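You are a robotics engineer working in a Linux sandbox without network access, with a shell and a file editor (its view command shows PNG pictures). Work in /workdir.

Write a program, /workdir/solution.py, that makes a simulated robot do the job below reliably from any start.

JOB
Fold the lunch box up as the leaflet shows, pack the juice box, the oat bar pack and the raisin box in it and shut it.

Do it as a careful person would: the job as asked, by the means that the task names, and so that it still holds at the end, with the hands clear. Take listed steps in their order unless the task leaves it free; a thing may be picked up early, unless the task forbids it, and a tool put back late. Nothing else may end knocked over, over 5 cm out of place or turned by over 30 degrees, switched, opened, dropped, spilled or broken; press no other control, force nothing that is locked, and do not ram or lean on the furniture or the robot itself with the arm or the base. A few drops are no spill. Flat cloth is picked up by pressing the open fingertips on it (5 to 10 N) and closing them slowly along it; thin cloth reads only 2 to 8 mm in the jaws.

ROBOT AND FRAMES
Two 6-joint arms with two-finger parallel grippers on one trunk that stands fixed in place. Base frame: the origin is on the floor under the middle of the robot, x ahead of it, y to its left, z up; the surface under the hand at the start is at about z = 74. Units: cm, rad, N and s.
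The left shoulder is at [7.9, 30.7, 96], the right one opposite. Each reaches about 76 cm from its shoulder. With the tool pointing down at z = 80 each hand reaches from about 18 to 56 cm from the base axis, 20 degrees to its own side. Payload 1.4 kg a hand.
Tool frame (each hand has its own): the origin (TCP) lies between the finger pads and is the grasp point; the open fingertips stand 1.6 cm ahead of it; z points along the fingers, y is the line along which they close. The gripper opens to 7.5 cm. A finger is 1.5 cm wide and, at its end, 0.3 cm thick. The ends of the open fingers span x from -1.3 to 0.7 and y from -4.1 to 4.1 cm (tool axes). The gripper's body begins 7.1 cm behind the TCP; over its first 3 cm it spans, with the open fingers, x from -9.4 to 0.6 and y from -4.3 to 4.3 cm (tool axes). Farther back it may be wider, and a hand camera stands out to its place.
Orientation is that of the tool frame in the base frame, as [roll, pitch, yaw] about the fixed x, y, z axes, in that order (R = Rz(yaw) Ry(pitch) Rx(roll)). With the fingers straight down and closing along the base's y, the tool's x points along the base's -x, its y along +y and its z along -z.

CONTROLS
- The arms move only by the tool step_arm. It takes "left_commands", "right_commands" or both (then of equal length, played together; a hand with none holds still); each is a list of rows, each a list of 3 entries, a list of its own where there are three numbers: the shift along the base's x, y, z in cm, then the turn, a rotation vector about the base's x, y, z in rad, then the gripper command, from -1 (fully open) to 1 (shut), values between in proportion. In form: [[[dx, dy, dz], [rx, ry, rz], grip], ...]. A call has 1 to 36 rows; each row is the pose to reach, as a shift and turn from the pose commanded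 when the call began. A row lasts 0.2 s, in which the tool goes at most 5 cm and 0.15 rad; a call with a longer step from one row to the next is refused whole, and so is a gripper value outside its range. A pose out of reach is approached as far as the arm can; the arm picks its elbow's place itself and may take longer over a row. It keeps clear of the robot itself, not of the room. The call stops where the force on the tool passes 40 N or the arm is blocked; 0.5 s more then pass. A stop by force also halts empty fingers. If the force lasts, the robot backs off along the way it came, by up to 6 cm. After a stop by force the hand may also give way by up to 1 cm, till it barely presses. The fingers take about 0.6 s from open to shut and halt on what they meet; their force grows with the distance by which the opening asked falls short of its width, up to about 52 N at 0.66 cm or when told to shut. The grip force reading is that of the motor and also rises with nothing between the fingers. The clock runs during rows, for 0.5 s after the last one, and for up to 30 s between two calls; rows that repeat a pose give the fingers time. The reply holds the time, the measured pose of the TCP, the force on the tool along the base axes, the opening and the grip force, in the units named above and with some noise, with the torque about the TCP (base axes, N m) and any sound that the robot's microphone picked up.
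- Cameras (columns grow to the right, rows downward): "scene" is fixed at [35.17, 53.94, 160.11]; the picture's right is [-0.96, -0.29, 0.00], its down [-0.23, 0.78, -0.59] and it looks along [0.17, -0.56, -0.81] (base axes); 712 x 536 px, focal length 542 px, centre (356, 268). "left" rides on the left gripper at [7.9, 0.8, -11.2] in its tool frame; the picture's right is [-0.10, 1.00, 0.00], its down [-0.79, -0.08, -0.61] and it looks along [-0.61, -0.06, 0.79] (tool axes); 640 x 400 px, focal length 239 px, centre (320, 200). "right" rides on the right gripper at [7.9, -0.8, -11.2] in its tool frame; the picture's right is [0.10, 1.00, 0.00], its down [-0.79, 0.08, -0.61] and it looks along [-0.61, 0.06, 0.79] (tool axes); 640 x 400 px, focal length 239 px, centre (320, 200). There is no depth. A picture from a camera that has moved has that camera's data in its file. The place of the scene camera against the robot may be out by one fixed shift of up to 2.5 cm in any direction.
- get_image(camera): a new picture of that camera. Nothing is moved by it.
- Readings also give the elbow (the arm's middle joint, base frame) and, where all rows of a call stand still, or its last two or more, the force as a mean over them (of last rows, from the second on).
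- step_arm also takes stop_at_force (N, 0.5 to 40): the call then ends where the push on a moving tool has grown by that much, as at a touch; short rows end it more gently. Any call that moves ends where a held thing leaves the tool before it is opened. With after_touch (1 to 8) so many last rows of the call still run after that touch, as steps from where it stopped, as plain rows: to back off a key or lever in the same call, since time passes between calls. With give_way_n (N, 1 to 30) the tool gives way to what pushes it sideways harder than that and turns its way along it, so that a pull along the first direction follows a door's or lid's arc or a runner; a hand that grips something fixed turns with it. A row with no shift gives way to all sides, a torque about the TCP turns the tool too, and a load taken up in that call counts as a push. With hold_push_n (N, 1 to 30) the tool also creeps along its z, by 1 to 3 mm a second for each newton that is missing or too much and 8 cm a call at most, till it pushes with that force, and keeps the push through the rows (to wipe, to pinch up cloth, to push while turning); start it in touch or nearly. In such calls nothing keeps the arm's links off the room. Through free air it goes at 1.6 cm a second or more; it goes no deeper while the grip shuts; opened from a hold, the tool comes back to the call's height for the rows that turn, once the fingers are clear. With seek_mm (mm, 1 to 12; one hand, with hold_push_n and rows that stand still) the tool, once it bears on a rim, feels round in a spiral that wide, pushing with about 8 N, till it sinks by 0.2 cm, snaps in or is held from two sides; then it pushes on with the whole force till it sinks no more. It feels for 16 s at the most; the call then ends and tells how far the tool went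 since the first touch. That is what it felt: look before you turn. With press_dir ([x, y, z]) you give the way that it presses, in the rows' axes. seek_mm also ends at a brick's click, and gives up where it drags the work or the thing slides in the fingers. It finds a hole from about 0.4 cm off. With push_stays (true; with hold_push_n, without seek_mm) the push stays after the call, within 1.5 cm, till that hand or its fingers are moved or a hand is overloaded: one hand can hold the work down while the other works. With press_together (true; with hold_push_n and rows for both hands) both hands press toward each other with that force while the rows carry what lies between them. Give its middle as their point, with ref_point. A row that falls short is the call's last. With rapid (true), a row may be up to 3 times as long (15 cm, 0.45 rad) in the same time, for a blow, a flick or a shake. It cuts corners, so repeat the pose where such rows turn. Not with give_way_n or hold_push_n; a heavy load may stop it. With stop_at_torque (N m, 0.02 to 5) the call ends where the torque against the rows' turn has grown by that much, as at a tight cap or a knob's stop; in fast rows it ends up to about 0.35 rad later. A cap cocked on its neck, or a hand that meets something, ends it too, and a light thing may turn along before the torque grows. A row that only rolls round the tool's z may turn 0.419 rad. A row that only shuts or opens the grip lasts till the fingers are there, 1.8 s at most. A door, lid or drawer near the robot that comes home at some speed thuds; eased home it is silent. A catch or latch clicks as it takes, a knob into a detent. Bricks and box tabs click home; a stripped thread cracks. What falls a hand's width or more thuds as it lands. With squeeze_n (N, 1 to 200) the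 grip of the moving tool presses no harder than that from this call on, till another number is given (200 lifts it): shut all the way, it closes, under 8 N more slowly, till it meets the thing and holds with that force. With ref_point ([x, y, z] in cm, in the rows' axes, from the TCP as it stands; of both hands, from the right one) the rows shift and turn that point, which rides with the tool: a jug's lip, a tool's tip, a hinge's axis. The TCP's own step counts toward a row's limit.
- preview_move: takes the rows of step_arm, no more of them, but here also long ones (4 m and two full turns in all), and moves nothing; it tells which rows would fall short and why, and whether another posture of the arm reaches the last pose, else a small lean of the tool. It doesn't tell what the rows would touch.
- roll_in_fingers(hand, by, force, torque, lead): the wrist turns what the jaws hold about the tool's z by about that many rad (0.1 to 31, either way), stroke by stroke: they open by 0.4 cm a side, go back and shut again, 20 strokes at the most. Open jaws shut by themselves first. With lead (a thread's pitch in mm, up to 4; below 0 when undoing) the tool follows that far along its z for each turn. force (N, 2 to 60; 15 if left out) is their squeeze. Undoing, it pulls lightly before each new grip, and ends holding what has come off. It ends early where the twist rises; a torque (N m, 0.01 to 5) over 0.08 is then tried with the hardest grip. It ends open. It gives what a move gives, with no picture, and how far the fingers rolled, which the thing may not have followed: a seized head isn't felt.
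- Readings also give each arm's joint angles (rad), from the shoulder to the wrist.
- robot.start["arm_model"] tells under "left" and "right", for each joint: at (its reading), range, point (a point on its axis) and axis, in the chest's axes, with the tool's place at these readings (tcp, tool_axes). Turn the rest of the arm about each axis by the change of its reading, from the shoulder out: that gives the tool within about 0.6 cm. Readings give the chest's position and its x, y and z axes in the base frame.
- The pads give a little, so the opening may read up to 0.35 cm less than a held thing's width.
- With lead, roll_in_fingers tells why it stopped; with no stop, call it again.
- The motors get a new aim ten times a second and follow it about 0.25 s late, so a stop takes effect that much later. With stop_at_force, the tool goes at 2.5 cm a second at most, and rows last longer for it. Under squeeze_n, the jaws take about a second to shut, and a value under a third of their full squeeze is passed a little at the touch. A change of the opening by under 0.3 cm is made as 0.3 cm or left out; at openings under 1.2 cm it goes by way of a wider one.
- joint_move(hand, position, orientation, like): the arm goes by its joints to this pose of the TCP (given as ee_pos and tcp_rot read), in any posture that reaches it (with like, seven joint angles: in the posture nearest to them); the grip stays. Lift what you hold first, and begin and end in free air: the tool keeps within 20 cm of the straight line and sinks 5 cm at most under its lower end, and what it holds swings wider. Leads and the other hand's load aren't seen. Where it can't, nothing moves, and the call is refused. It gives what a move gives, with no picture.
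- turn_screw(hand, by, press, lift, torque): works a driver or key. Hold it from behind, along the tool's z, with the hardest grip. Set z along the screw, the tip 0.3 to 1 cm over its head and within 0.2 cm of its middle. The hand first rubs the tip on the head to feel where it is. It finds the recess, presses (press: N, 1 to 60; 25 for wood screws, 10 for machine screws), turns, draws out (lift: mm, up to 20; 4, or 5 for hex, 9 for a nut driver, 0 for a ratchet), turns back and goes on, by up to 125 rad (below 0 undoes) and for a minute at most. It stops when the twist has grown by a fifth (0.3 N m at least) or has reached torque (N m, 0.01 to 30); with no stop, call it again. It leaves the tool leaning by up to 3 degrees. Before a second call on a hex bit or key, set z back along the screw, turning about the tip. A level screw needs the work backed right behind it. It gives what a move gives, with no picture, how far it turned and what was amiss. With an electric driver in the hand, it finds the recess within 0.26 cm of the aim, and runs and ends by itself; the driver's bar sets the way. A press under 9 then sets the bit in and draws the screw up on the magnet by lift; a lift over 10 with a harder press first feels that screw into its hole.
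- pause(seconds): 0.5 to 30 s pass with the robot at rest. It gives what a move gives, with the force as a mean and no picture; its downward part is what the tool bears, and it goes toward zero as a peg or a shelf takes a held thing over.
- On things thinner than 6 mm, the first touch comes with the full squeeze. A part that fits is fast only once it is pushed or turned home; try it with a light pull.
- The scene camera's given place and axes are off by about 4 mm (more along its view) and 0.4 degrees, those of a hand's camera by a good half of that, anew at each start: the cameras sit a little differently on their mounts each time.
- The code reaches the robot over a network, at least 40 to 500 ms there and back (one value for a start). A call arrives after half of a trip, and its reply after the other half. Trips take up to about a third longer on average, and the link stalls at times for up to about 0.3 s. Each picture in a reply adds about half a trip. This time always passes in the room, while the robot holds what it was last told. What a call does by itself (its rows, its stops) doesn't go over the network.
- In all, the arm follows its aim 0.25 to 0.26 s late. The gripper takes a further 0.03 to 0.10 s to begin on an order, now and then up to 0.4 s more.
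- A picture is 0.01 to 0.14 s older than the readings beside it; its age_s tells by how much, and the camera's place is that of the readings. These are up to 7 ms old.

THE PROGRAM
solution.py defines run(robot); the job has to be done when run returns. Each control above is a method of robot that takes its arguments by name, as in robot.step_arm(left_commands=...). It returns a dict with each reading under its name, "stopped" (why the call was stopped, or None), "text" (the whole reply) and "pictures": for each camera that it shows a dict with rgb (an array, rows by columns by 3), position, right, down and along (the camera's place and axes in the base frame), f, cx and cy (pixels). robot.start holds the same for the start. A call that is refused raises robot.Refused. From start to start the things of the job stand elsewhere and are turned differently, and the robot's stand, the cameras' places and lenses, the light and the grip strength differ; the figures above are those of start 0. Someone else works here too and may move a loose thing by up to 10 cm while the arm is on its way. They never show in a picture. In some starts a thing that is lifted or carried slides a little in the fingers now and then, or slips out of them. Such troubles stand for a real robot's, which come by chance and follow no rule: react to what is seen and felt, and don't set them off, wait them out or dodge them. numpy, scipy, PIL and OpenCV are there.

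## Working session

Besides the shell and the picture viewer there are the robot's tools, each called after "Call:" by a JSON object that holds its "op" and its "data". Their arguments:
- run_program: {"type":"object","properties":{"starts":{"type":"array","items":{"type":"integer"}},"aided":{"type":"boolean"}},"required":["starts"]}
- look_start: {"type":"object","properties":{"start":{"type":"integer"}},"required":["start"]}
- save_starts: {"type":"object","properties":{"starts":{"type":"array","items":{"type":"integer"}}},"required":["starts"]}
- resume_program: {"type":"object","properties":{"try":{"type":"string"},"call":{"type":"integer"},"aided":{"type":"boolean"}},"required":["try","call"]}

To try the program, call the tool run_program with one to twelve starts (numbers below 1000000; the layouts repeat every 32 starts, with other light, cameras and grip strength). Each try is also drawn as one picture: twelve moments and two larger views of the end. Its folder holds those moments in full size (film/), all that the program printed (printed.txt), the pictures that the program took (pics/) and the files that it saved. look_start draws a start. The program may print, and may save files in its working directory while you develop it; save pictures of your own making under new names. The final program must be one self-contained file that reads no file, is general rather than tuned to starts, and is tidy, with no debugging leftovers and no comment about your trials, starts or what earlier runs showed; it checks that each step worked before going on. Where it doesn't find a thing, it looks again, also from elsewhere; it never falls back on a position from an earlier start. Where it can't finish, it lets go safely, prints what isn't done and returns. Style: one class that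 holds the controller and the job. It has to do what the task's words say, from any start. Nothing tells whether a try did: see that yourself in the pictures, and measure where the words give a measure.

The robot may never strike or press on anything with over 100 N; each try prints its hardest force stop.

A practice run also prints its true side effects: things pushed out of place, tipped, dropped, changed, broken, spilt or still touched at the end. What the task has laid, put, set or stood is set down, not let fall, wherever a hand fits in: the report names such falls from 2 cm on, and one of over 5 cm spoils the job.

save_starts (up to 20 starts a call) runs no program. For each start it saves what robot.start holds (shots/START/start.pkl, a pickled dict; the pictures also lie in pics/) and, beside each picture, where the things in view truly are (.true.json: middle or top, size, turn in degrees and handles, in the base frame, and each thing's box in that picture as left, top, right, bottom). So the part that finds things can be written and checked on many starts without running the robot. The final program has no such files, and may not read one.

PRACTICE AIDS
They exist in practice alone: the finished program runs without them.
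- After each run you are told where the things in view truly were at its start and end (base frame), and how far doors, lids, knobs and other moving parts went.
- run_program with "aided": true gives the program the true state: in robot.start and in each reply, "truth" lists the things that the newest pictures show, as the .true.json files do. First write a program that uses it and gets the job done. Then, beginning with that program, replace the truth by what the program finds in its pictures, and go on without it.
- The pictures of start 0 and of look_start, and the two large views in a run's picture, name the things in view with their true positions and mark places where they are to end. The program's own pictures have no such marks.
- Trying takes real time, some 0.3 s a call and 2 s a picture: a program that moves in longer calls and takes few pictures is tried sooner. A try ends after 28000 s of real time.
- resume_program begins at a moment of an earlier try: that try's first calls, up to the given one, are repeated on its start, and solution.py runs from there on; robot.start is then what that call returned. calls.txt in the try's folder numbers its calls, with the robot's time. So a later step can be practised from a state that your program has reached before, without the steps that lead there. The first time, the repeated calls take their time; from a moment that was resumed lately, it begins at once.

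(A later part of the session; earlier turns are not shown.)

```bash
cd /workdir && sed -n 900,1420p solution.py
```

```text
        """A new picture, with its camera where the readings put it."""
        view = self.view_of(self.robot.get_image(camera=camera)["pictures"][camera])
        view = view._replace(rgb=view.rgb * self.gains[camera])
        if camera in HANDS:
            joints = self.joints_behind(camera, view)
            kept = np.exp(-np.linalg.norm(joints - self.pictured_at[camera]) / 0.7)
            self.pictured_at[camera], local = joints, LOCAL[camera]
            self.state[local] *= kept
            self.cov[local] *= kept
            self.cov[:, local] *= kept
            self.cov[local, local] += (1 - kept**2) * SPREADS[local] ** 2
        return view

    def joints_behind(self, hand, view):
        eye, axes = self.camera_in_tool[hand]
        tool = view.axes @ axes.T
        return inverse(hand, view.eye - tool @ eye, tool)[0]

    def corrected(self, camera, view, state):
        """The view with its camera where it truly is."""
        mount = state[MOUNT[camera]]
        if camera == "scene":
            return view._replace(eye=view.eye + mount[3:], axes=matrix_of(mount[:3]) @ view.axes)
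        eye, axes = self.camera_in_tool[camera]
        place, tool = self.true_pose(camera, self.joints_behind(camera, view), state)
        return view._replace(eye=place + tool @ (eye + mount[3:]), axes=tool @ matrix_of(mount[:3]) @ axes)

    def seen_from_box(self, camera, view, state):
        view, box = self.corrected(camera, view, state), turn(2, np.radians(state[BOX[2]]))
        return view._replace(eye=(view.eye - (*state[BOX[:2]], TABLE)) @ box, axes=box.T @ view.axes)

    def absorb(self, slope, change, information):
        """Update the filter from the fitted `change` of quantities that depend on the state by `slope`."""
        cov = slope @ self.cov @ slope.T
        gain = self.cov @ slope.T @ np.linalg.inv(cov)
        self.state += gain @ change
        self.cov -= gain @ (cov - np.linalg.inv(np.linalg.inv(cov) + information)) @ gain.T
        self.cov = (self.cov + self.cov.T) / 2

    def expect(self, index, value, spread):
        """Forget what is known of some entries of the state in favour of a guess."""
        self.state[index] = value
        self.cov[index], self.cov[:, index] = 0, 0
        self.cov[index, index] = np.square(spread)

    def loosen(self, shift, spin):
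        """The box may have slid by about `shift` cm and `spin` degrees."""
        self.cov[BOX, BOX] += np.square([shift, shift, spin])

    def fit_view(self, camera, view):
        """The fit of the box to a picture, and how its unknowns depend on the state."""
        seen = self.seen_from_box(camera, view, self.state)

        def unknowns(state):
            other = self.seen_from_box(camera, view, state)
            return np.r_[rotvec_of(other.axes @ seen.axes.T), other.eye, state[CREASES]]

        slope = jacobian(unknowns, self.state)
        grippers = np.vstack([self.balls(hand, self.aim[hand])[:-10] for hand in HANDS])
        return fit_box(seen, self.angles, slope @ self.cov @ slope.T, grippers), slope

    def measure(self, camera, view):
        """Update the filter from a picture and return the fit, if any. If the box has moved, search for it nearby."""
        fit, slope = self.fit_view(camera, view)
        if fit.match < 0.75:
            state, cov = self.state.copy(), self.cov.copy()
            grid = [state[i] + np.arange(-span, span + 1, step) for i, span, step in zip(BOX, (14, 14, 44), (2, 2, 4))]
            self.expect(BOX, search_box(self.corrected(camera, view, state), self.angles, *grid), (1.5, 1.5, 3.5))
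            anew = self.fit_view(camera, view)
            if anew[0].match > max(fit.match + 0.1, 0.65):
                fit, slope = anew
            else:
                self.state, self.cov = state, cov
        if fit.match < 0.6:
            return None
        self.absorb(slope, fit.change, fit.information)
        return fit

    def decide(self, views, panels, stances):
        """Measure from the cameras' `views`, with the creases of `panels` near the stance that fits them best."""
        state, cov, outcomes = self.state, self.cov, []
        for stance in stances:
            self.state, self.cov = state.copy(), cov.copy()
            self.expect(CREASES[panels], stance, np.clip(np.abs(stance) / 2.2, 2, 11))
            fits = list(filter(None, (self.measure(camera, view) for camera, view in views.items())))
            if fits:
                outcomes.append((sum(fit.support for fit in fits), self.state, self.cov))
        _, self.state, self.cov = max(outcomes, key=lambda outcome: outcome[0], default=(0, state, cov))
        return bool(outcomes)

    def look(self, camera):
        return self.measure(camera, self.picture(camera))

    def see(self, *cameras):
        """Look at the box with the first of these cameras that makes it out, or else with any other."""
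        if not any(self.look(camera) for camera in dict.fromkeys((*cameras, *HANDS, "scene"))):
            raise Failed("the box was lost from sight")

    def find_fingertips(self, hand, views):
        """Calibrate a hand camera's mount on the tips of the open fingers, dark in all of `views`."""
        brightest = np.max([view.rgb.mean(2) for view in views], 0)
        eye, axes = self.camera_in_tool[hand]

        def tips(state):
            mount = state[MOUNT[hand]]
            view = views[0]._replace(eye=eye + mount[3:], axes=matrix_of(mount[:3]) @ axes)
            return project(view, np.array([[0.53, -3.97, 1.6], [0.53, 3.97, 1.6]])).ravel()

        found = []
        for column, row in np.rint(tips(self.state)).astype(int).reshape(2, 2):
            window = brightest[row - 16 : row + 24, column - 16 : column + 17]
            dark = window < (np.percentile(window, 5) + np.median(window)) / 2
            top = np.argmax(dark.sum(1) >= 2)
            found += [column - 16 + np.nonzero(dark[top : top + 4])[1].mean(), row - 16 + top]
        miss, slope = found - tips(self.state), jacobian(tips, self.state)
        if np.abs(miss).max() < 15:
            cov = slope @ self.cov @ slope.T
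            self.absorb(slope, cov @ np.linalg.solve(cov + 0.5 * np.eye(4), miss), 2 * np.eye(4))

    # ------------------------------------------------------------ getting ready

    @staticmethod
    def parked(hand):
        return Aim(np.array([26.0, 42.0 * SIGN[hand], TABLE + 20]), tool_axes(0), OPEN)

    def park(self, *hands):
        away = [hand for hand in hands if np.linalg.norm(self.aim[hand].tip - self.parked(hand).tip) > 1]
        if away:
            self.move({hand: self.route(hand, self.parked(hand), 12) for hand in away}, rest=2)
        for hand in away:
            self.check_command(hand)

    def lookout(self, hand, spot, height=13, facing=0):
        """An aim from which a hand's camera sees the table round `spot` (x, y)."""
        reach = np.append(spot[:2], TABLE + height) - shoulder(hand)
        outward, distance = bearing(reach), np.hypot(*reach[:2])
        tip = shoulder(hand) + reach + heading(outward) * (np.clip(distance - 3, 24, 52) - distance)
        return self.within_reach(hand, Aim(tip, tool_axes(outward + facing, outward, 12), OPEN))

    def find_box(self):
        """Search the whole table for the box: with the fixed camera, then from several places with the hands'."""
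        self.park(*HANDS)
        for camera, spot in [("scene", None)] + [(hand, (42, y)) for y in (15, 0, 30) for hand in HANDS]:
            if spot:
                self.travel(camera, self.lookout(camera, spot, 22), 22, rest=3)
            view = self.picture(camera)
            grid = np.arange(24, 66, 2), np.arange(-16, 46, 2), np.arange(-180, 180, 4)
            self.expect(BOX, search_box(self.corrected(camera, view, self.state), self.angles, *grid), (3, 3, 5))
            found = self.measure(camera, view)
            if spot:
                self.park(camera)
            if found:
                return
        raise Failed("the lunch box was not found")

    def inspect(self, panel):
        """Look at the box from two sides to tell how a panel stands; tells whether the box was made out."""
        spot, height, views = self.at(*0.6 * PANELS[panel].outline.mean(0)), 26 if self.angles[BACK] > 20 else 20, {}
        for hand in HANDS:
            self.travel(hand, self.lookout(hand, spot + (0, 6 * SIGN[hand], 0), height), height + 2, rest=3)
            views[hand] = self.picture(hand)
            self.park(hand)
        return self.decide(views, *STANCES[panel])

    def calibrate(self, hand):
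        """Look at the flat blank from several postures of an arm; returns the pictures."""
        views, seen = [], 0
        for shift, height, facing in ((0, 17, 0), (4, 11, 65), (-4, 12, -65), (-8, 8, 0)):
            self.move({hand: [self.lookout(hand, self.at(0, 4) + (0, shift, 0), height, facing)]}, rest=3)
            views.append(self.picture(hand))
            seen += bool(self.measure(hand, views[-1]))
        self.find_fingertips(hand, views)
        if seen < 3:
            raise Failed(f"the {hand} hand's camera did not make out the blank")
        return views

    def survey(self):
        """Find the blank, calibrate both arms on it, and chart the table and the packs."""
        self.find_box()
        for hand in HANDS:
            for view in self.calibrate(hand):
                self.chart(hand, view)
            self.move({hand: [self.lookout(hand, (42, 28 * SIGN[hand]), 20)]}, rest=3)
            self.chart(hand, self.picture(hand))
            self.park(hand)
        view = self.picture("scene")
        self.measure("scene", view)
        self.chart("scene", view)
        self.draw_bounds()

    def chart(self, camera, view):
        """Note the bare table and the packs that a picture shows."""
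        view = self.corrected(camera, view, self.state)
        self.bare |= bare_table(view)
        for pack in PACKS:
            sighting = fit_pack(view, pack)
            if sighting and sighting.miss < self.packs.get(pack, Sighting(None, 3)).miss:
                self.packs[pack] = sighting

    def draw_bounds(self):
        """From the chart, find the table's near edge, its right end, and for each y the x where the leaflet begins."""
        self.edge = MAP_X[np.argmax(self.bare.sum(1) > 12)] - 0.5
        self.right_end = MAP_Y[np.argmax(self.bare[MAP_X < 60].sum(0) > 8)]
        things = [block(pack, place, 6) for pack, (place, _) in self.packs.items()] + [self.outline()]
        free = self.bare.astype(np.uint8)
        for points in things:
            cv2.fillConvexPoly(free, cv2.convexHull(np.int32(np.rint(points[:, 1::-1] - (MAP_Y[0], MAP_X[0])))), 1)
        taken = grow(~grow(free, 5), 5) & (MAP[..., 0] > 46) | (MAP[..., 0] == MAP_X[-1])
        self.foot = median_filter(MAP_X[taken.argmax(0)], 7)

    def room_behind(self, points):
        """How far these points may go along x before one of them meets the leaflet."""
        return (np.interp(points[:, 1], MAP_Y, self.foot) - points[:, 0]).min()

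    # ------------------------------------------------------------ holding and sliding the card

    def approach(self, aims, height=7):
        """Bring each hand over its aim and make sure that the box is still where it was."""
        self.move({hand: self.route(hand, raised(aim, height), height + 2) for hand, aim in aims.items()}, rest=2)
        before = self.at(0, MIDDLE)
        self.see(*aims)
        if np.linalg.norm(self.at(0, MIDDLE) - before) > 1.5:
            raise Failed("the box is not where it was")

    def press(self, aims, push):
        """Lower each hand's shut fingers on its aim and push; less hard, if the arm counts as blocked."""
        self.move({hand: [raised(aim, 1.5)] for hand, aim in aims.items()}, speed=2.5)
        self.move({hand: [aim] for hand, aim in aims.items()}, speed=1)
        for share in (1, 0.8, 0.6):
            with suppress(Failed):
                return self.move({hand: [aim._replace(push=share * push)] for hand, aim in aims.items()}, speed=2)
        raise Failed("the card could not be pressed down")

    def room_for(self, hand, aim, other, folds):
        """How far a hand stays from what the other arm claims, the table, and the card at each of the `folds`."""
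        balls = self.balls(hand, aim)
        from_tip = np.linalg.norm(balls[:, :3] - self.in_box_frame(aim.tip), axis=1)
        swaying = balls + np.outer(0.08 * from_tip, (0, 0, 0, 1))
        over_table = (swaying[:, 2] - swaying[:, 3])[from_tip > 3].min()
        true, told = map(gap_between, self.claimed(hand, [aim]), other)
        return min(true, told + 1, min(gap_to_card(swaying, angles) for angles in folds) + 3, over_table + 3.5)

    def best_hold(self, hand, spots, push, work, folds):
        """The aim pressing on one of `spots` that keeps clearest of the other hand at the aims `work`, and its room."""
        other, aims = self.claimed(OTHER[hand], work + [self.parked(OTHER[hand])]), []
        on_table = [tip for tip in (self.at(*spot, 0.2) for spot in spots) if tip[0] > self.edge + 3]
        for tip, facing, towards, lean in product(on_table, range(-90, 91, 30), (-30, 0, 30, 60), (12, 24, 34, 39)):
            outward = bearing(tip - shoulder(hand))
            axes = tool_axes(outward - SIGN[hand] * facing, outward - SIGN[hand] * towards, lean)
            aims.append(Aim(tip, axes, 0.0, self.at(*push) - self.at(0, 0)))

        def merit(option):
            aim, room = option
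            repeats = sum(np.abs(aim.axes - tried.axes).max() < 0.25 for tried in self.holds_tried)
            return min(room, 4.5) - 2 * aim.axes[2, 2] - repeats

        options = ((aim, self.room_for(hand, aim, other, folds)) for aim in aims if self.can_reach(hand, aim))
        return max(options, key=merit, default=(None, 0))

    def hold_down(self, hand, best, room):
        """Press the card to the table for the other hand's work."""
        if room < 1:
            raise Failed("there is no room to hold the card down")
        self.park(OTHER[hand])
        self.approach({hand: best._replace(push=NO_PUSH)})
        self.holds_tried.append(best)
        self.press({hand: best._replace(push=NO_PUSH)}, best.push)

    def release(self, hand):
        self.park(OTHER[hand])
        self.let_go([hand])
        self.park(hand)

    def let_go(self, hands, height=9):
        aims = {hand: self.aim[hand]._replace(push=NO_PUSH) for hand in hands}
        paths = {hand: [aim, raised(aim, TABLE + height - aim.tip[2])] for hand, aim in aims.items()}
        self.move(paths, speed=2, rest=2)

    def sliding_track(self, hand, tips):
        """Aims for a fingertip along `tips`, as far as the hand can follow them."""
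        tracks = []
        for facing in (0, -45, -90):
            tracks.append([])
            for tip in tips:
                outward, leans = bearing(tip - shoulder(hand)), (15, 10, 5, 0, 20, 25, 30, 35)
                aims = (Aim(tip, tool_axes(facing * SIGN[hand], outward, lean)) for lean in leans)
                aim = next((aim for aim in aims if self.can_reach(hand, aim)), None)
                if aim is None or tip[0] < self.edge + 2.5 or np.linalg.norm((tip - shoulder(hand))[:2]) < 24:
                    break
                tracks[-1].append(aim)
        return max(tracks, key=len)

    def plan_slide(self, shift, spin, apart):
        """Paths for a fingertip on each of two far-apart panels that shift and turn the card, clear of the leaflet."""
        middle, outline, tracks = self.at(0, MIDDLE), self.outline(), {hand: [] for hand in HANDS}

        def carried(points, part):
            return middle + part * shift + (points - middle) @ turn(2, np.radians(part * spin)).T

        parts = np.linspace(0, 1, 13)
        backs = [part and max(0, 0.5 - self.room_behind(carried(outline, part))) for part in parts]
        for panel, axes in zip(PANELS, panel_frames(self.angles)[0]):
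            spot = self.at(*panel.outline.mean(0), 0.2)
            tips = [carried(spot, part) - (back, 0, 0) for part, back in zip(parts, backs)]
            for hand in HANDS if np.ptp(panel.outline, axis=0).min() > 3 and axes[2, 2] > 0.99 else ():
                tracks[hand].append([(aim, self.balls(hand, aim)) for aim in self.sliding_track(hand, tips)])

        def merit(pair):
            fits = [
                np.linalg.norm(a.tip - b.tip) > apart and a.tip[1] > b.tip[1] + 8 and gap_between(p, q) > 2.5
                for (a, p), (b, q) in zip(*pair)
            ]
            steps = (fits + [False]).index(False)
            if not steps or min(gap_to_card(track[0][1], self.angles) for track in pair) < 1:
                return 0, 0
            return steps, np.linalg.norm(pair[0][0][0].tip - pair[1][0][0].tip)

        pair = max(product(tracks["left"], tracks["right"]), key=merit)
        return {hand: [aim for aim, _ in track[: merit(pair)[0]]] for hand, track in zip(HANDS, pair)}

    def slide(self, shift, spin):
        """Shift and turn the card under two fingertips, as far as the hands can."""
        plans = (self.plan_slide(shift, np.clip(spin, -most, most), apart) for apart in (22, 16) for most in (60, 0))
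        paths = next((paths for paths in plans if len(paths["left"]) > 1), None)
        if not paths:
            raise Failed("the card cannot be slid from where it lies")
        starts = {hand: path[0] for hand, path in paths.items()}
        self.park(*HANDS)
        self.approach(starts)
        self.press(starts, -SLIDE_PRESS * UP)
        before = np.array([self.where(hand)[0] for hand in HANDS])
        self.drag(paths)
        after = np.array([self.where(hand)[0] for hand in HANDS])
        turned = wrap(bearing(after[0] - after[1]) - bearing(before[0] - before[1]))
        self.state[BOX[:2]] = (after.mean(0) + turn(2, np.radians(turned)) @ (self.at(0, 0) - before.mean(0)))[:2]
        self.state[BOX[2]] = wrap(self.state[BOX[2]] + turned)
        self.loosen(1.5, 3 + 0.1 * abs(turned))
        self.let_go(HANDS, 12)
        if not any([self.look(hand) for hand in HANDS]):
            raise Failed("the box was lost from sight")

    def drag(self, paths):
        """Draw pressing fingertips along their paths."""
        pulls = {}
        for hand, path in paths.items():
            ways = np.diff([aim.tip for aim in path], axis=0)
            pulls[hand] = [
                aim._replace(push=SLIDE_PRESS * (0.45 * way / (np.linalg.norm(way) + 0.03) - UP))
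                for aim, way in zip(path[1:], ways)
            ]
        self.move(pulls, speed=1.5, rest=1)

    def wall_grip(self, opening):
        """An aim with the right hand astride the finished front wall."""
        return self.pose("right", (-2, -6.47, 3.4), 0, 0, 0, opening)

    def take_wall(self):
        self.travel("right", raised(self.wall_grip(4), 6), rest=2)
        self.see("right")
        astride = self.wall_grip(4)
        self.move({"right": [raised(astride, 4), astride, self.wall_grip(0)]}, speed=1.5, rest=5, squeeze_n=20)
        if self.reading["right_gripper_width"] < 0.1:
            raise Failed("the front wall is not in the jaws")

    def leave_wall(self):
        self.move({"right": [self.wall_grip(3), raised(self.wall_grip(3), 7)]}, speed=1.5, rest=2, squeeze_n=200)
        self.see("right")

    def draw_box(self, place):
        """Draw the box to `place` by its front wall."""
        self.take_wall()
        self.state[BOX] = place
        self.loosen(0.5, 2)
        self.move({"right": [self.wall_grip(0)]}, speed=1, rest=3)
        self.leave_wall()

    def off_brink(self, place, spot):
        """How far inward `spot` (box frame) lies of where a finger beside it would catch on the table's edge."""
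        return place[0] + turn(2, np.radians(place[2]))[0] @ spot - self.edge - 0.65

    def room_to_work(self, place, catch, finger):
        """The place nearest to `place` that the table's edge, the leaflet and the right arm's reach allow."""
        x, yaw = max(place[0], self.edge + place[3]), place[2]
        points = np.vstack([folded_samples(self.angles)[0], finger]) @ turn(2, np.radians(yaw)).T
        inside = self.off_brink((x, 0, yaw), catch)
        if abs(inside) < 2.5:
            has_room = self.room_behind(points + (x + 2.5 - inside, place[1], 0)) > 0.5
            outward = (inside > 0 or self.edge < NEAREST_BRINK) and has_room
            x += (2.5 if outward else -2.5) - inside
        y = min(place[1], shoulder("right")[1] + np.sqrt(HOLDING_REACH**2 - (x - shoulder("right")[0]) ** 2))
        straight, aside = (min(0, self.room_behind(points + (x, y + shift, 0)) - 0.5) for shift in (0, 5))
        return (x + aside, y + 5, yaw) if aside > straight + 1 else (x + straight, y, yaw)

    def bring(self, place, catch=(0, 0, 0), finger=(0, 0, 0), slack=1):
        """Lay the box near `place`, so that a hand that reaches out to `finger` can catch the edge at `catch`."""
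        x, y, yaw = place = self.room_to_work(place, catch, finger)
        clear = min(1.5, abs(self.off_brink(place, catch)) - 1)
        slack *= 0.4 if self.retries > 1 else 1
        for _ in range(12):
            spin = wrap(yaw - self.state[BOX[2]])
            near = (np.abs([*(self.state[BOX[:2]] - (x, y)), spin]) / slack < (1.4, 2.5, 5)).all()
            if near and abs(self.off_brink(self.state[BOX], catch)) > clear:
                return
            slack = max(slack, 1)
            if self.latched:
                self.draw_box(place)
            else:
                self.slide((x, y, TABLE) + MIDDLE * heading(yaw + 90) - self.at(0, MIDDLE), spin)
        raise Failed("the box could not be laid in place")

    # ------------------------------------------------------------ sides, wings and flap

    @staticmethod
    def swing(panel, along, radius, angle, drop=0.0):
        """The spot (box frame) `angle` degrees round a hinge that lies on the table."""
        _, hinge, outward, _ = PANELS[panel]
        c, s = np.cos(np.radians(angle)), np.sin(np.radians(angle))
        return (*(hinge + along * np.abs(outward[::-1]) + radius * c * outward), radius * s - drop)

    def edge_aim(self, hand, panel, along, posture, radius, angle=0, inward=0.0, down=0.0):
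        """An aim for the open hand's outer finger, with its pad on a panel's edge."""
        outward = np.append(PANELS[panel].outward, 0)
        push = -inward * (np.cos(np.radians(angle)) * outward + np.sin(np.radians(angle)) * UP) - down * UP
        lean = np.interp(angle, (38, 60), (0, posture[2]))
        box, opening = turn(2, np.radians(self.state[BOX[2]])), OPEN - lean / 5.5
        axes = leaning(bearing(-outward), UNDERCUT) @ tool_axes(*posture[:2], lean)
        offset = np.sign(axes[:, 1] @ outward) * opening / 2 * ACROSS
        tip = self.at(*self.swing(panel, along, radius, angle, 0.1))
        return self.within_reach(hand, Aim(tip, box @ axes, opening, box @ push, offset))

    def stroke(self, hand, aim, length, force, arc, speed):
        """Press the pad on a panel's edge, raise it along `arc` and take it off; tells whether the edge kept on it."""
        self.move({hand: [raised(aim(length + 1), 1)]})
        try:
            landed, touching = aim(length + 1, 0, 0, EDGE_PRESS), aim(length - 0.3, 0, 0, EDGE_PRESS)
            self.move({hand: [landed, touching, aim(length - 0.3, 0, force, EDGE_PRESS)]}, speed=0.6)
        except Failed:  # the fingertip sticks to the table
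            self.move({hand: [aim(length - 0.3, 0, force, EDGE_PRESS / 3)]}, speed=0.6)
        self.move({hand: [aim(length - 0.3, *step) for step in [(0, force, 0)] + arc]}, speed=speed)
        overshoot = (self.where(hand, self.aim[hand].offset)[0] - self.aim[hand].tip) @ (aim(0).tip - aim(1).tip)
        self.move({hand: [aim(length - 0.3, arc[-1][0]), raised(aim(length + 1.5, 20), 1)]}, speed=1.5)
        return overshoot < 0

    def see_if_lifted(self, hand, panel, count=2):
        """Measure a panel that may be near any of its first `count` stances."""
        panels, stances = STANCES[panel]
        cameras = hand, OTHER[hand]
        if not any(self.decide({camera: self.picture(camera)}, panels, stances[:count]) for camera in cameras):
            raise Failed("the box was lost from sight")

    def catch_edge(self, fold):
        """Lift a flat panel by the friction of a pad on its edge; the gap so made gives a second stroke its hold."""
        aim = partial(self.edge_aim, "left", fold.panel, fold.catch_at, fold.posture)
        self.travel("left", raised(aim(fold.length + 1), 5), rest=2)
        self.see("left")
        for force in (7.5, 8.5, 7, 9.5, 8):
            self.stroke("left", aim, fold.length, force, [(angle, force, 0) for angle in (12, 24, 36)], 0.25)
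            arc = [(angle, force - max(0, angle - 30) / 8, -min(angle / 10, 2)) for angle in (12, 24, 36, 48, 60)]
            self.stroke("left", aim, fold.length, force, arc, 0.4)
            self.move({"left": [raised(aim(fold.length + 1), 6)]}, rest=2)
            self.loosen(0.4, 1)
            self.see_if_lifted("left", fold.panel)
            if self.angles[fold.panel] > 15:
                return
        raise Failed("a panel's edge could not be lifted")

    def carry_aim(self, fold, radius, angle, drop=0.0, force=0.0):
        """An aim for the shut fingers, with their side against a panel."""
        outward, a = np.append(PANELS[fold.panel].outward, 0), np.radians(angle)
        behind_panel = 0.35 * max(0, np.sin(a + np.pi / 4)) * outward
        spot = self.swing(fold.panel, fold.carry_at, radius, angle, drop) + behind_panel
        return self.pose("left", spot, *fold.posture, push=force * (np.cos(a) * UP - np.sin(a) * outward))

    def folded(self, panel, *angles):
        return [np.where(np.arange(len(PANELS)) == panel, angle, self.angles) for angle in angles]

    def plan_fold(self, fold):
        catching, carrying = ((0, 0), (0, 9), (36, 9), (60, 5)), (30, 60, 100, fold.farthest)
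        work = [self.edge_aim("left", fold.panel, fold.catch_at, fold.posture, fold.length, *step) for step in catching]
        work += [raised(work[0], 6)] + [self.carry_aim(fold, fold.length - 1.7, angle, 0, 2.2) for angle in carrying]
        push = (*3 * PANELS[fold.panel].outward, -18)
        return self.best_hold("right", fold.holds, push, work, self.folded(fold.panel, 90, fold.farthest - 8))

    def fold_up(self, fold):
        """Raise a panel with the left hand while the right holds the card down."""
        self.bring(fold.place, *(self.swing(fold.panel, fold.catch_at, fold.length + beyond, 0) for beyond in (0, 3.5)))
        self.hold_down("right", *self.plan_fold(fold))
        if self.angles[fold.panel] < 15:
            self.catch_edge(fold)
        self.crease(fold, fold.farthest, fold.wait)
        if self.angles[fold.panel] < fold.least:
            self.crease(fold, fold.farthest + 10, 20)
        self.release("right")
        if self.angles[fold.panel] < fold.least - 6:
            raise Failed("a panel does not stay up")

    def crease(self, fold, angle, wait):
        """Carry a lifted panel `angle` degrees round its hinge, hold it there and let it spring back."""
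        aim, length = partial(self.carry_aim, fold), fold.length
        start = self.angles[fold.panel] - np.interp(self.angles[fold.panel], (30, 90), (0, 35))
        outside = aim(length + 1, start, 1.3)
        self.travel("left", raised(outside, 5), 7)
        self.move({"left": [outside]})
        stages = np.linspace(start, angle, int((angle - start) / 10))
        arc = [aim(length - 0.7, a, 1.1, 1.5) if a < 80 else aim(length - 1.7, a, 0, 2.2) for a in stages]
        self.move({"left": arc + [aim(length - 1.7, angle, 0, fold.force)]}, speed=0.7)
        self.wait(wait)
        rest = 0.55 * angle
        clear = aim(length + 1, rest - 28)
        easing = [aim(length - 1.7, a) for a in np.linspace(angle, rest - 15, 5)]
        self.move({"left": easing + [clear, raised(clear, 5)]}, speed=1.5, rest=2)
        self.expect(CREASES[fold.panel], rest, 10)
        ears = [ear for ear in EAR.values() if PANELS[ear].parent == fold.panel]
        self.expect(CREASES[ears], -10, 4)  # the table bends a side's ears back
        self.loosen(0.3, 1)
        self.see("left")

    # ------------------------------------------------------------ ears

    def ear_aim(self, s, t, angle, opening=0.0, stands=None):
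        """An aim with the left fingers turned to `angle`, astride an ear that `stands` at this or another angle."""
```

```bash
cd /workdir && cat src/z_dev.py; cat dev/off.py; cat dev/all.py; cat dev/picof.py; ls dev; ls runs/105_start1046 runs/105_start1046/pics | head -30; head -c 1500 runs/105_start1046/calls.txt
```

```text
import pickle, os, time
np.set_printoptions(precision=1, suppress=True, linewidth=220)
TRUE_NAMES = {SIDE[-1]:'left side',SIDE[1]:'right side',EAR[-1,-1]:'left front ear',EAR[-1,1]:'left back ear',EAR[1,-1]:'right front ear',EAR[1,1]:'right back ear',FRONT:'front wall',RIM:'wall top',INNER:'inner wall',BACK:'back wall',LID:'lid',WING[-1]:'left lid wing',WING[1]:'right lid wing',FLAP:'lid flap'}
SHORT = {SIDE[-1]:'S-',SIDE[1]:'S+',EAR[-1,-1]:'Ef-',EAR[-1,1]:'Eb-',EAR[1,-1]:'Ef+',EAR[1,1]:'Eb+',FRONT:'F',RIM:'R',INNER:'I',BACK:'B',LID:'L',WING[-1]:'W-',WING[1]:'W+',FLAP:'Fl'}
T0=time.time()
import builtins
_log=[None,None]
def print(*a,flush=True):
    if _log[0] is None and os.getcwd().startswith('/workdir/dev'): return builtins.print(*a)
    _log[0]=_log[0] or open('log.txt','w'); builtins.print(*a,file=_log[0],flush=True); trace('#',*a)
def trace(*a):
    _log[1]=_log[1] or open('trace.txt','w'); builtins.print(*a,file=_log[1],flush=True)
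class Spy:
    limit=3000
    def __init__(s, robot):
        s.robot=robot; s.start=robot.start; s.Refused=robot.Refused; s.n=0; s.T={}; s.fresh={}; s.note(robot.start); s.t=0; s.t0=time.time()
    def note(s, r):
        if r.get('truth'):
            s.fresh={t['name'].replace('lunch box ',''):t for t in r['truth']}; s.T.update(s.fresh)
        s.t=r.get('time',getattr(s,'t',0))
        extra={k:v for k,v in r.items() if not(k.startswith(('left_','right_','chest','left joints','right joints')) or k in('text','time','pictures','truth','arm_model')) and v and not k.startswith(('stopped in','stops so'))}
        if extra: trace(r.get('text'))
        if extra: print('   !', s.n, str(extra).replace('hand out of reach, approached as far as the arm can','')[:130])
        return r
    def __getattr__(s, name):
        def call(**kw):
            if time.time()-s.t0>Spy.limit: raise TimeoutError('dev limit')
            s.n+=1; return s.note(getattr(s.robot,name)(**kw))
        return call
class Dev(LunchBoxJob):
    use_truth=False; quiet=False; shown={}; first=0; last=None
    def __init__(s, robot, resume=None):
        spy=Spy(robot); s.log=[]
        if resume:
            d=pickle.load(open(resume,'rb')); spy.n=d.pop('n'); spy.T=d.pop('T'); s.troubles=(Failed,robot.Refused); s.gains={c:np.float32([.96,1,1.04]) for c in('scene',*HANDS)}; s.holds_tried=[]; s.laid_in=set(); s.__dict__.update(d); s.reading=robot.start; s.robot=spy; s.packs={PACKS[i]:Sighting(np.r_[g[0],PACKS[i].size[2]/2][:4],g[1]) for i,g in d.get('packs',{}).items()}; s.aim={h:Aim(*a[:4],*([a[4] if np.ndim(a[4]) else a[4]*ACROSS] if len(a)>4 else [])) for h,a in s.aim.items()}
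        else: super().__init__(spy)
    def mark(s, name, text=''):
        d={k:v for k,v in s.__dict__.items() if k not in('troubles','robot','log','first','last','quiet','use_truth','used','inner','all','holds_tried','laid_in','drops','todo')}; d['n']=s.robot.n; d['T']=s.robot.T; d['aim']={h:tuple(a) for h,a in s.aim.items()}; d['packs']={PACKS.index(p):tuple(g) for p,g in s.packs.items()}
        pickle.dump(d,open(f'ck_{name}.pkl','wb')); print('==',name,text,'call',s.robot.n,'t',round(s.robot.t),'real',round(time.time()-T0),'cpu',round(time.process_time()))
    def steps(s):
        s.all=super().steps(); return s.all[s.first:s.last]
    all=()
    def attempt(s, name, step, *a):
        k=[i for i,x in enumerate(s.all) if x[1] is step]
        if k: s.mark(str(k[0]),name)
        return super().attempt(name,step,*a)
    def hold_down(s, hand, best, room, *a):
        if room<3: print('   pin room %.1f'%room)
        return super().hold_down(hand,best,room,*a)
    def draw_bounds(s):
        super().draw_bounds(); print(' edge',s.edge,'end',s.right_end,'foot',s.foot[30:110:8],{p.name[0]:(g.place.round(),round(g.miss,1)) for p,g in s.packs.items()})
    def send(s, rows, options):
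        import sys
        f=sys._getframe(1)
        while f.f_code.co_name in('move','send','travel'): f=f.f_back
        try: return super().send(rows,options)
        finally:
            for h in rows[0]:
                tip,ax=s.where(h,s.aim[h].offset); trace(s.robot.n,'%.0f'%s.robot.t,f.f_code.co_name,h[0],len(rows),'aim',s.in_box_frame(s.aim[h].tip),'push',s.aim[h].push,'err',tip-s.aim[h].tip,'F',s.reading[h+'_wrist_force'],'w',s.reading[h+'_gripper_width'])
    def stroke(s,hand,*a):
        r=super().stroke(hand,*a)
        if s.spy_strokes: s.robot.get_image(camera=hand); t=s.true_angles(); print('  stroke',a[2],a[3][-1][0],r,' '.join('%s=%.1f'%(SHORT[i],t[i]) for i in (FRONT,RIM,INNER) if i in t))
        elif not r: print('  slip',a[2],a[3][-1][0])
        return r
    spy_strokes=False
    dbgs={}; used=None
    def fit_view(s, camera, view):
        f,sl=super().fit_view(camera,view); s.dbgs[id(f.change)]=fit_box.debug; return f,sl
    def absorb(s, slope, change, information): s.used=change; super().absorb(slope,change,information)
    inner=False
    def decide(s, views, panels, stances):
        recs=[dict(n=s.robot.n,camera=c,view=v,state=s.state.copy(),cov=s.cov.copy(),truth=dict(s.robot.fresh),cit=s.camera_in_tool,dbg=None,aim={h:tuple(a) for h,a in s.aim.items()},decide=(panels,stances)) for c,v in views.items()]
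        s.inner=True
        try: ok=super().decide(views,panels,stances)
        finally: s.inner=False
        for r in recs: r['after']=s.state.copy()
        s.log+=recs; ta={i:s.robot.T[n]['now'] for i,n in TRUE_NAMES.items() if n in s.robot.T}; b=s.robot.T.get('lunch box')
        if not s.quiet: print(' decide',s.robot.n,ok,s.state[BOX].round(1),b and '(%s %s %s)'%(*b['centre'][:2],b['yaw']),' '.join('%s=%.0f(%s)'%(SHORT[i],s.angles[i],ta.get(i)) for i in SHORT if i in panels or abs(ta.get(i,s.angles[i])-s.angles[i])>4))
        return ok
    def true_angles(s): return {i:s.robot.fresh[n]['now'] for i,n in TRUE_NAMES.items() if n in s.robot.fresh}
    def measure(s, camera, view):
        if s.inner: return super().measure(camera, view)
        ta=s.true_angles(); rec=dict(n=s.robot.n,camera=camera,view=view,state=s.state.copy(),cov=s.cov.copy(),truth=dict(s.robot.fresh),cit=s.camera_in_tool); s.log.append(rec)
        if s.use_truth:
            for i,a in ta.items(): s.expect(CREASES[i],a,.7)
        fit_box.debug=None; before=s.state[BOX].copy()
        rec['aim']={h:tuple(a) for h,a in s.aim.items()}; f=super().measure(camera, view); rec['after']=s.state.copy(); fit_box.debug=s.dbgs.get(id(s.used)) if f else fit_box.debug; rec['dbg']=fit_box.debug
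        b=s.robot.fresh.get('lunch box')
        if (not s.quiet) or not f:
            dbg=fit_box.debug
            print(' look',s.robot.n,camera[0],'%d/%d'%(dbg[1].sum(),dbg[2].sum()) if dbg else '', 'box' if f else 'BAD',s.state[BOX].round(1),b and '(%s %s %s t%s)'%(*b['centre'][:2],b['yaw'],b['tilt']),
              ' '.join('%s%.0f'%(SHORT[i]+'=',s.angles[i])+('(%.0f)'%ta[i] if i in ta and abs(ta[i]-s.angles[i])>1.5 else '') for i in SHORT if abs(s.angles[i]-rec['state'][CREASES[i]])>1.5 or abs(ta.get(i,s.angles[i])-s.angles[i])>3))
        return f
    def sight(s, pack, *a):
        g=super().sight(pack,*a); t=s.robot.fresh.get(pack.name)
        print(' sight',s.robot.n,pack.name[0],g and '%s miss %.2f'%(g.place,g.miss),t and '(%s %s %s yaw %s t%s)'%(*t['centre'],t['yaw'],t['tilt'])); return g
    def peek(s, tag='', camera='scene'):
        s.robot.get_image(camera=camera); b=s.robot.fresh.get('lunch box')
        print(' peek',s.robot.n,tag,b and '(%s %s %s t%s)'%(*b['centre'][:2],b['yaw'],b['tilt']),' '.join('%s=%.0f'%(SHORT[i],a) for i,a in s.true_angles().items() if abs(a-s.shown.get(i,0))>1.5)); s.shown=s.true_angles()
    def st(s, h, tag=''):
        tip,ax=s.where(h,s.aim[h].offset); print('  ',tag,h[0],'aim',s.in_box_frame(s.aim[h].tip),'err',tip-s.aim[h].tip,'F',s.reading[h+'_wrist_force'],'w',s.reading[h+'_gripper_width'])
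    def save(s):
        for r in s.log: r['view']=r['view']._replace(rgb=cv2.imencode('.png',np.clip(r['view'].rgb,0,255).astype(np.uint8))[1]) if r['view'].rgb.ndim==3 else r['view']
        pickle.dump([dict(r,view=tuple(r['view'])) for r in s.log],open('log.pkl','wb'))
def dev_at(robot, rundir, step, n):
    """State at call n (a look) of a logged run."""
    j=Dev(robot,f'/workdir/runs/{rundir}/ck_{step}.pkl'); r=[r for r in pickle.load(open(f'/workdir/runs/{rundir}/log.pkl','rb')) if r['n']<=n][-1]
    j.state,j.cov=r['after'].copy(),r['cov'].copy(); j.robot.n=n
    for h in HANDS:
        j.aim[h]=Aim(*r['aim'][h]); j.joints[h]=j.joints_for(h,j.aim[h])[0]; j.lag[h]=np.zeros(6); j.sent[h]=j.command_for(h,j.aim[h]); j.check_command(h) if not j.aim[h].push.any() else 0
    return j
import pickle,json,glob,sys,time
src=''.join(open(f).read() for f in sorted(glob.glob('/workdir/src/[a-x]_*.py'))+['/workdir/src/z_dev.py'])
src=src.replace('    if x @ prior @ x > 45:','    fit_box.debug = (edges(x)[0][keep], matched, matched | missing)\n    if x @ prior @ x > 45:')
exec(compile(src,'sol','exec'))
POSES=pickle.load(open('/workdir/dev/poses.pkl','rb'))
def start(k): return pickle.load(open(f'/workdir/shots/{k}/start.pkl','rb'))
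def truepose(k): p=POSES[k]; return np.array([p[0],p[1],np.degrees(p[2])])
class Fake:
    def __init__(s,k): s.start=start(k); s.Refused=Exception
def rundir(n): return sorted(glob.glob('/workdir/runs/%03d_*'%n))
def load_log(d):
    L=pickle.load(open(d+'/log.pkl','rb'))
    for r in L: v=r['view']; r['view']=View(cv2.imdecode(v[0],1),*v[1:])
    return L
def run(robot):
    Spy.limit=4200; j=Dev(robot)
    try: j.run()
    except Exception:
        import traceback; print(traceback.format_exc()); raise
    finally: j.save()
import sys,glob,os
from PIL import Image
d=sys.argv[1]; ns=[int(a) for a in sys.argv[2:]]
calls=[l.split() for l in open(d+'/calls.txt') if l.strip() and l.split()[0].isdigit()]
gi=[int(c[0]) for c in calls if c[3]=='get_image']
pics=sorted([f for f in glob.glob(d+'/pics/*.png') if not os.path.basename(f).startswith('000')],key=lambda f:int(os.path.basename(f).split('_')[0]))
W=Image.new('RGB',(640*min(3,len(ns)),400*((len(ns)+2)//3)))
for i,n in enumerate(ns): W.paste(Image.open(pics[gi.index(n)]).convert('RGB'),(640*(i%3),400*(i//3)))
W.save('/tmp/m.png')
all.py
arms.py
body.py
body2.py
c19.py
c20.py
c21.py
cal.pkl
clear.py
coll.py
drop.py
droplib.py
e1.py
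e2.py
e3.py
e4.py
e5.py
equiv.py
f1.py
f2.py
f3.py
f4.py
f5.py
f6.py
f7.py
f8.py
g1.py
g2.py
g3.py
g4.py
geo0.py
h1.py
h2.py
h3.py
h4.py
h5.py
h6.py
kin.py
leaflet.pkl
lib0.py
m1.py
o1.txt
o2.txt
off.py
opt.py
opt2.py
packs.pkl
picof.py
poses.pkl
s2.pkl
s2.py
s3.py
s4.pkl
s4.py
scenes0.png
scenes1.png
scenes2.png
scenes3.png
showfit.py
sights.pkl
sightset.py
span.py
stiff.py
t1.py
t10.py
t11.py
t12.py
t13.py
t14.py
t15.py
t16.py
t17.py
t18.py
t19.py
t2.py
t20.py
t21.py
t22.py
t23.py
t24.py
t25.py
t26.py
t27.py
t3.py
t30.py
t31.py
t32.py
t33.py
t34.py
t35.py
t36.py
t37.py
t38.py
t4.py
t40.py
t41.py
t42.py
t43.py
t44.py
t5.py
t6.py
t7.py
t8.py
top.py
v.png
v1.png
v2.png
vis.py
runs/105_start1046:
calls.txt
film
film.png
pics
printed.txt
solution.py

runs/105_start1046/pics:
000_left.json
000_left.png
000_right.json
000_right.png
000_scene.json
000_scene.png
002_scene.json
002_scene.png
005_left.json
005_left.png
007_left.json
007_left.png
010_left.json
010_left.png
012_left.json
012_left.png
015_left.json
015_left.png
019_right.json
019_right.png
022_right.json
1 3.6 s step_arm
2 3.8 s get_image
3 9.0 s step_arm
4 9.2 s get_image
5 13.4 s step_arm
6 13.6 s get_image
7 19.8 s step_arm
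8 20.0 s get_image
9 24.0 s step_arm
10 24.1 s get_image
11 28.2 s step_arm
12 28.4 s get_image
13 31.5 s step_arm
14 37.7 s step_arm
15 37.9 s get_image
16 43.7 s step_arm
17 43.9 s get_image
18 51.6 s step_arm
19 51.8 s get_image
20 57.8 s step_arm
21 58.0 s get_image
22 62.7 s step_arm
23 62.9 s get_image
24 66.2 s step_arm
25 66.4 s get_image
26 70.4 s step_arm
27 70.6 s get_image
28 74.3 s step_arm
29 74.6 s get_image
30 77.7 s step_arm
31 82.6 s step_arm
32 85.3 s step_arm
33 88.2 s step_arm
34 90.5 s step_arm
35 93.1 s step_arm
36 98.1 s step_arm
37 98.3 s get_image
38 102.0 s step_arm
39 102.2 s get_image
40 106.1 s step_arm
41 106.4 s get_image
42 109.5 s step_arm
43 113.8 s step_arm
44 119.3 s step_arm
45 121.9 s step_arm
46 124.2 s step_arm
47 126.7 s step_arm
48 131.8 s step_arm
49 132.0 s get_image
50 135.4 s step_arm
51 135.7 s get_image
52 138.4 s step_arm
53 138.6 s get_image
54 141.7 s step_arm
55 146.3 s step_arm
56 150.3 s step_arm
57 153.2 s step_arm
58 155.4 s step_arm
59 157.9 s step_arm
60 162.8 s step_arm
61 163.0 s get_image
62 167.5 s step_arm
63 171.8 s step_arm
64 172.0 s get_image
65 174.2 s step_arm
66 176.1 s step_arm
67 177.1 s step_arm
68 180.5 s step_arm
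69 183.0 s step_arm
70 183.2 s get_image
71 184.0 s get_image
72 190.4 s step_arm
73 194.8 s step_arm
74 195.0 s get_image
75 197.0 s step_arm
76 198.9 s step_arm
77 19
```

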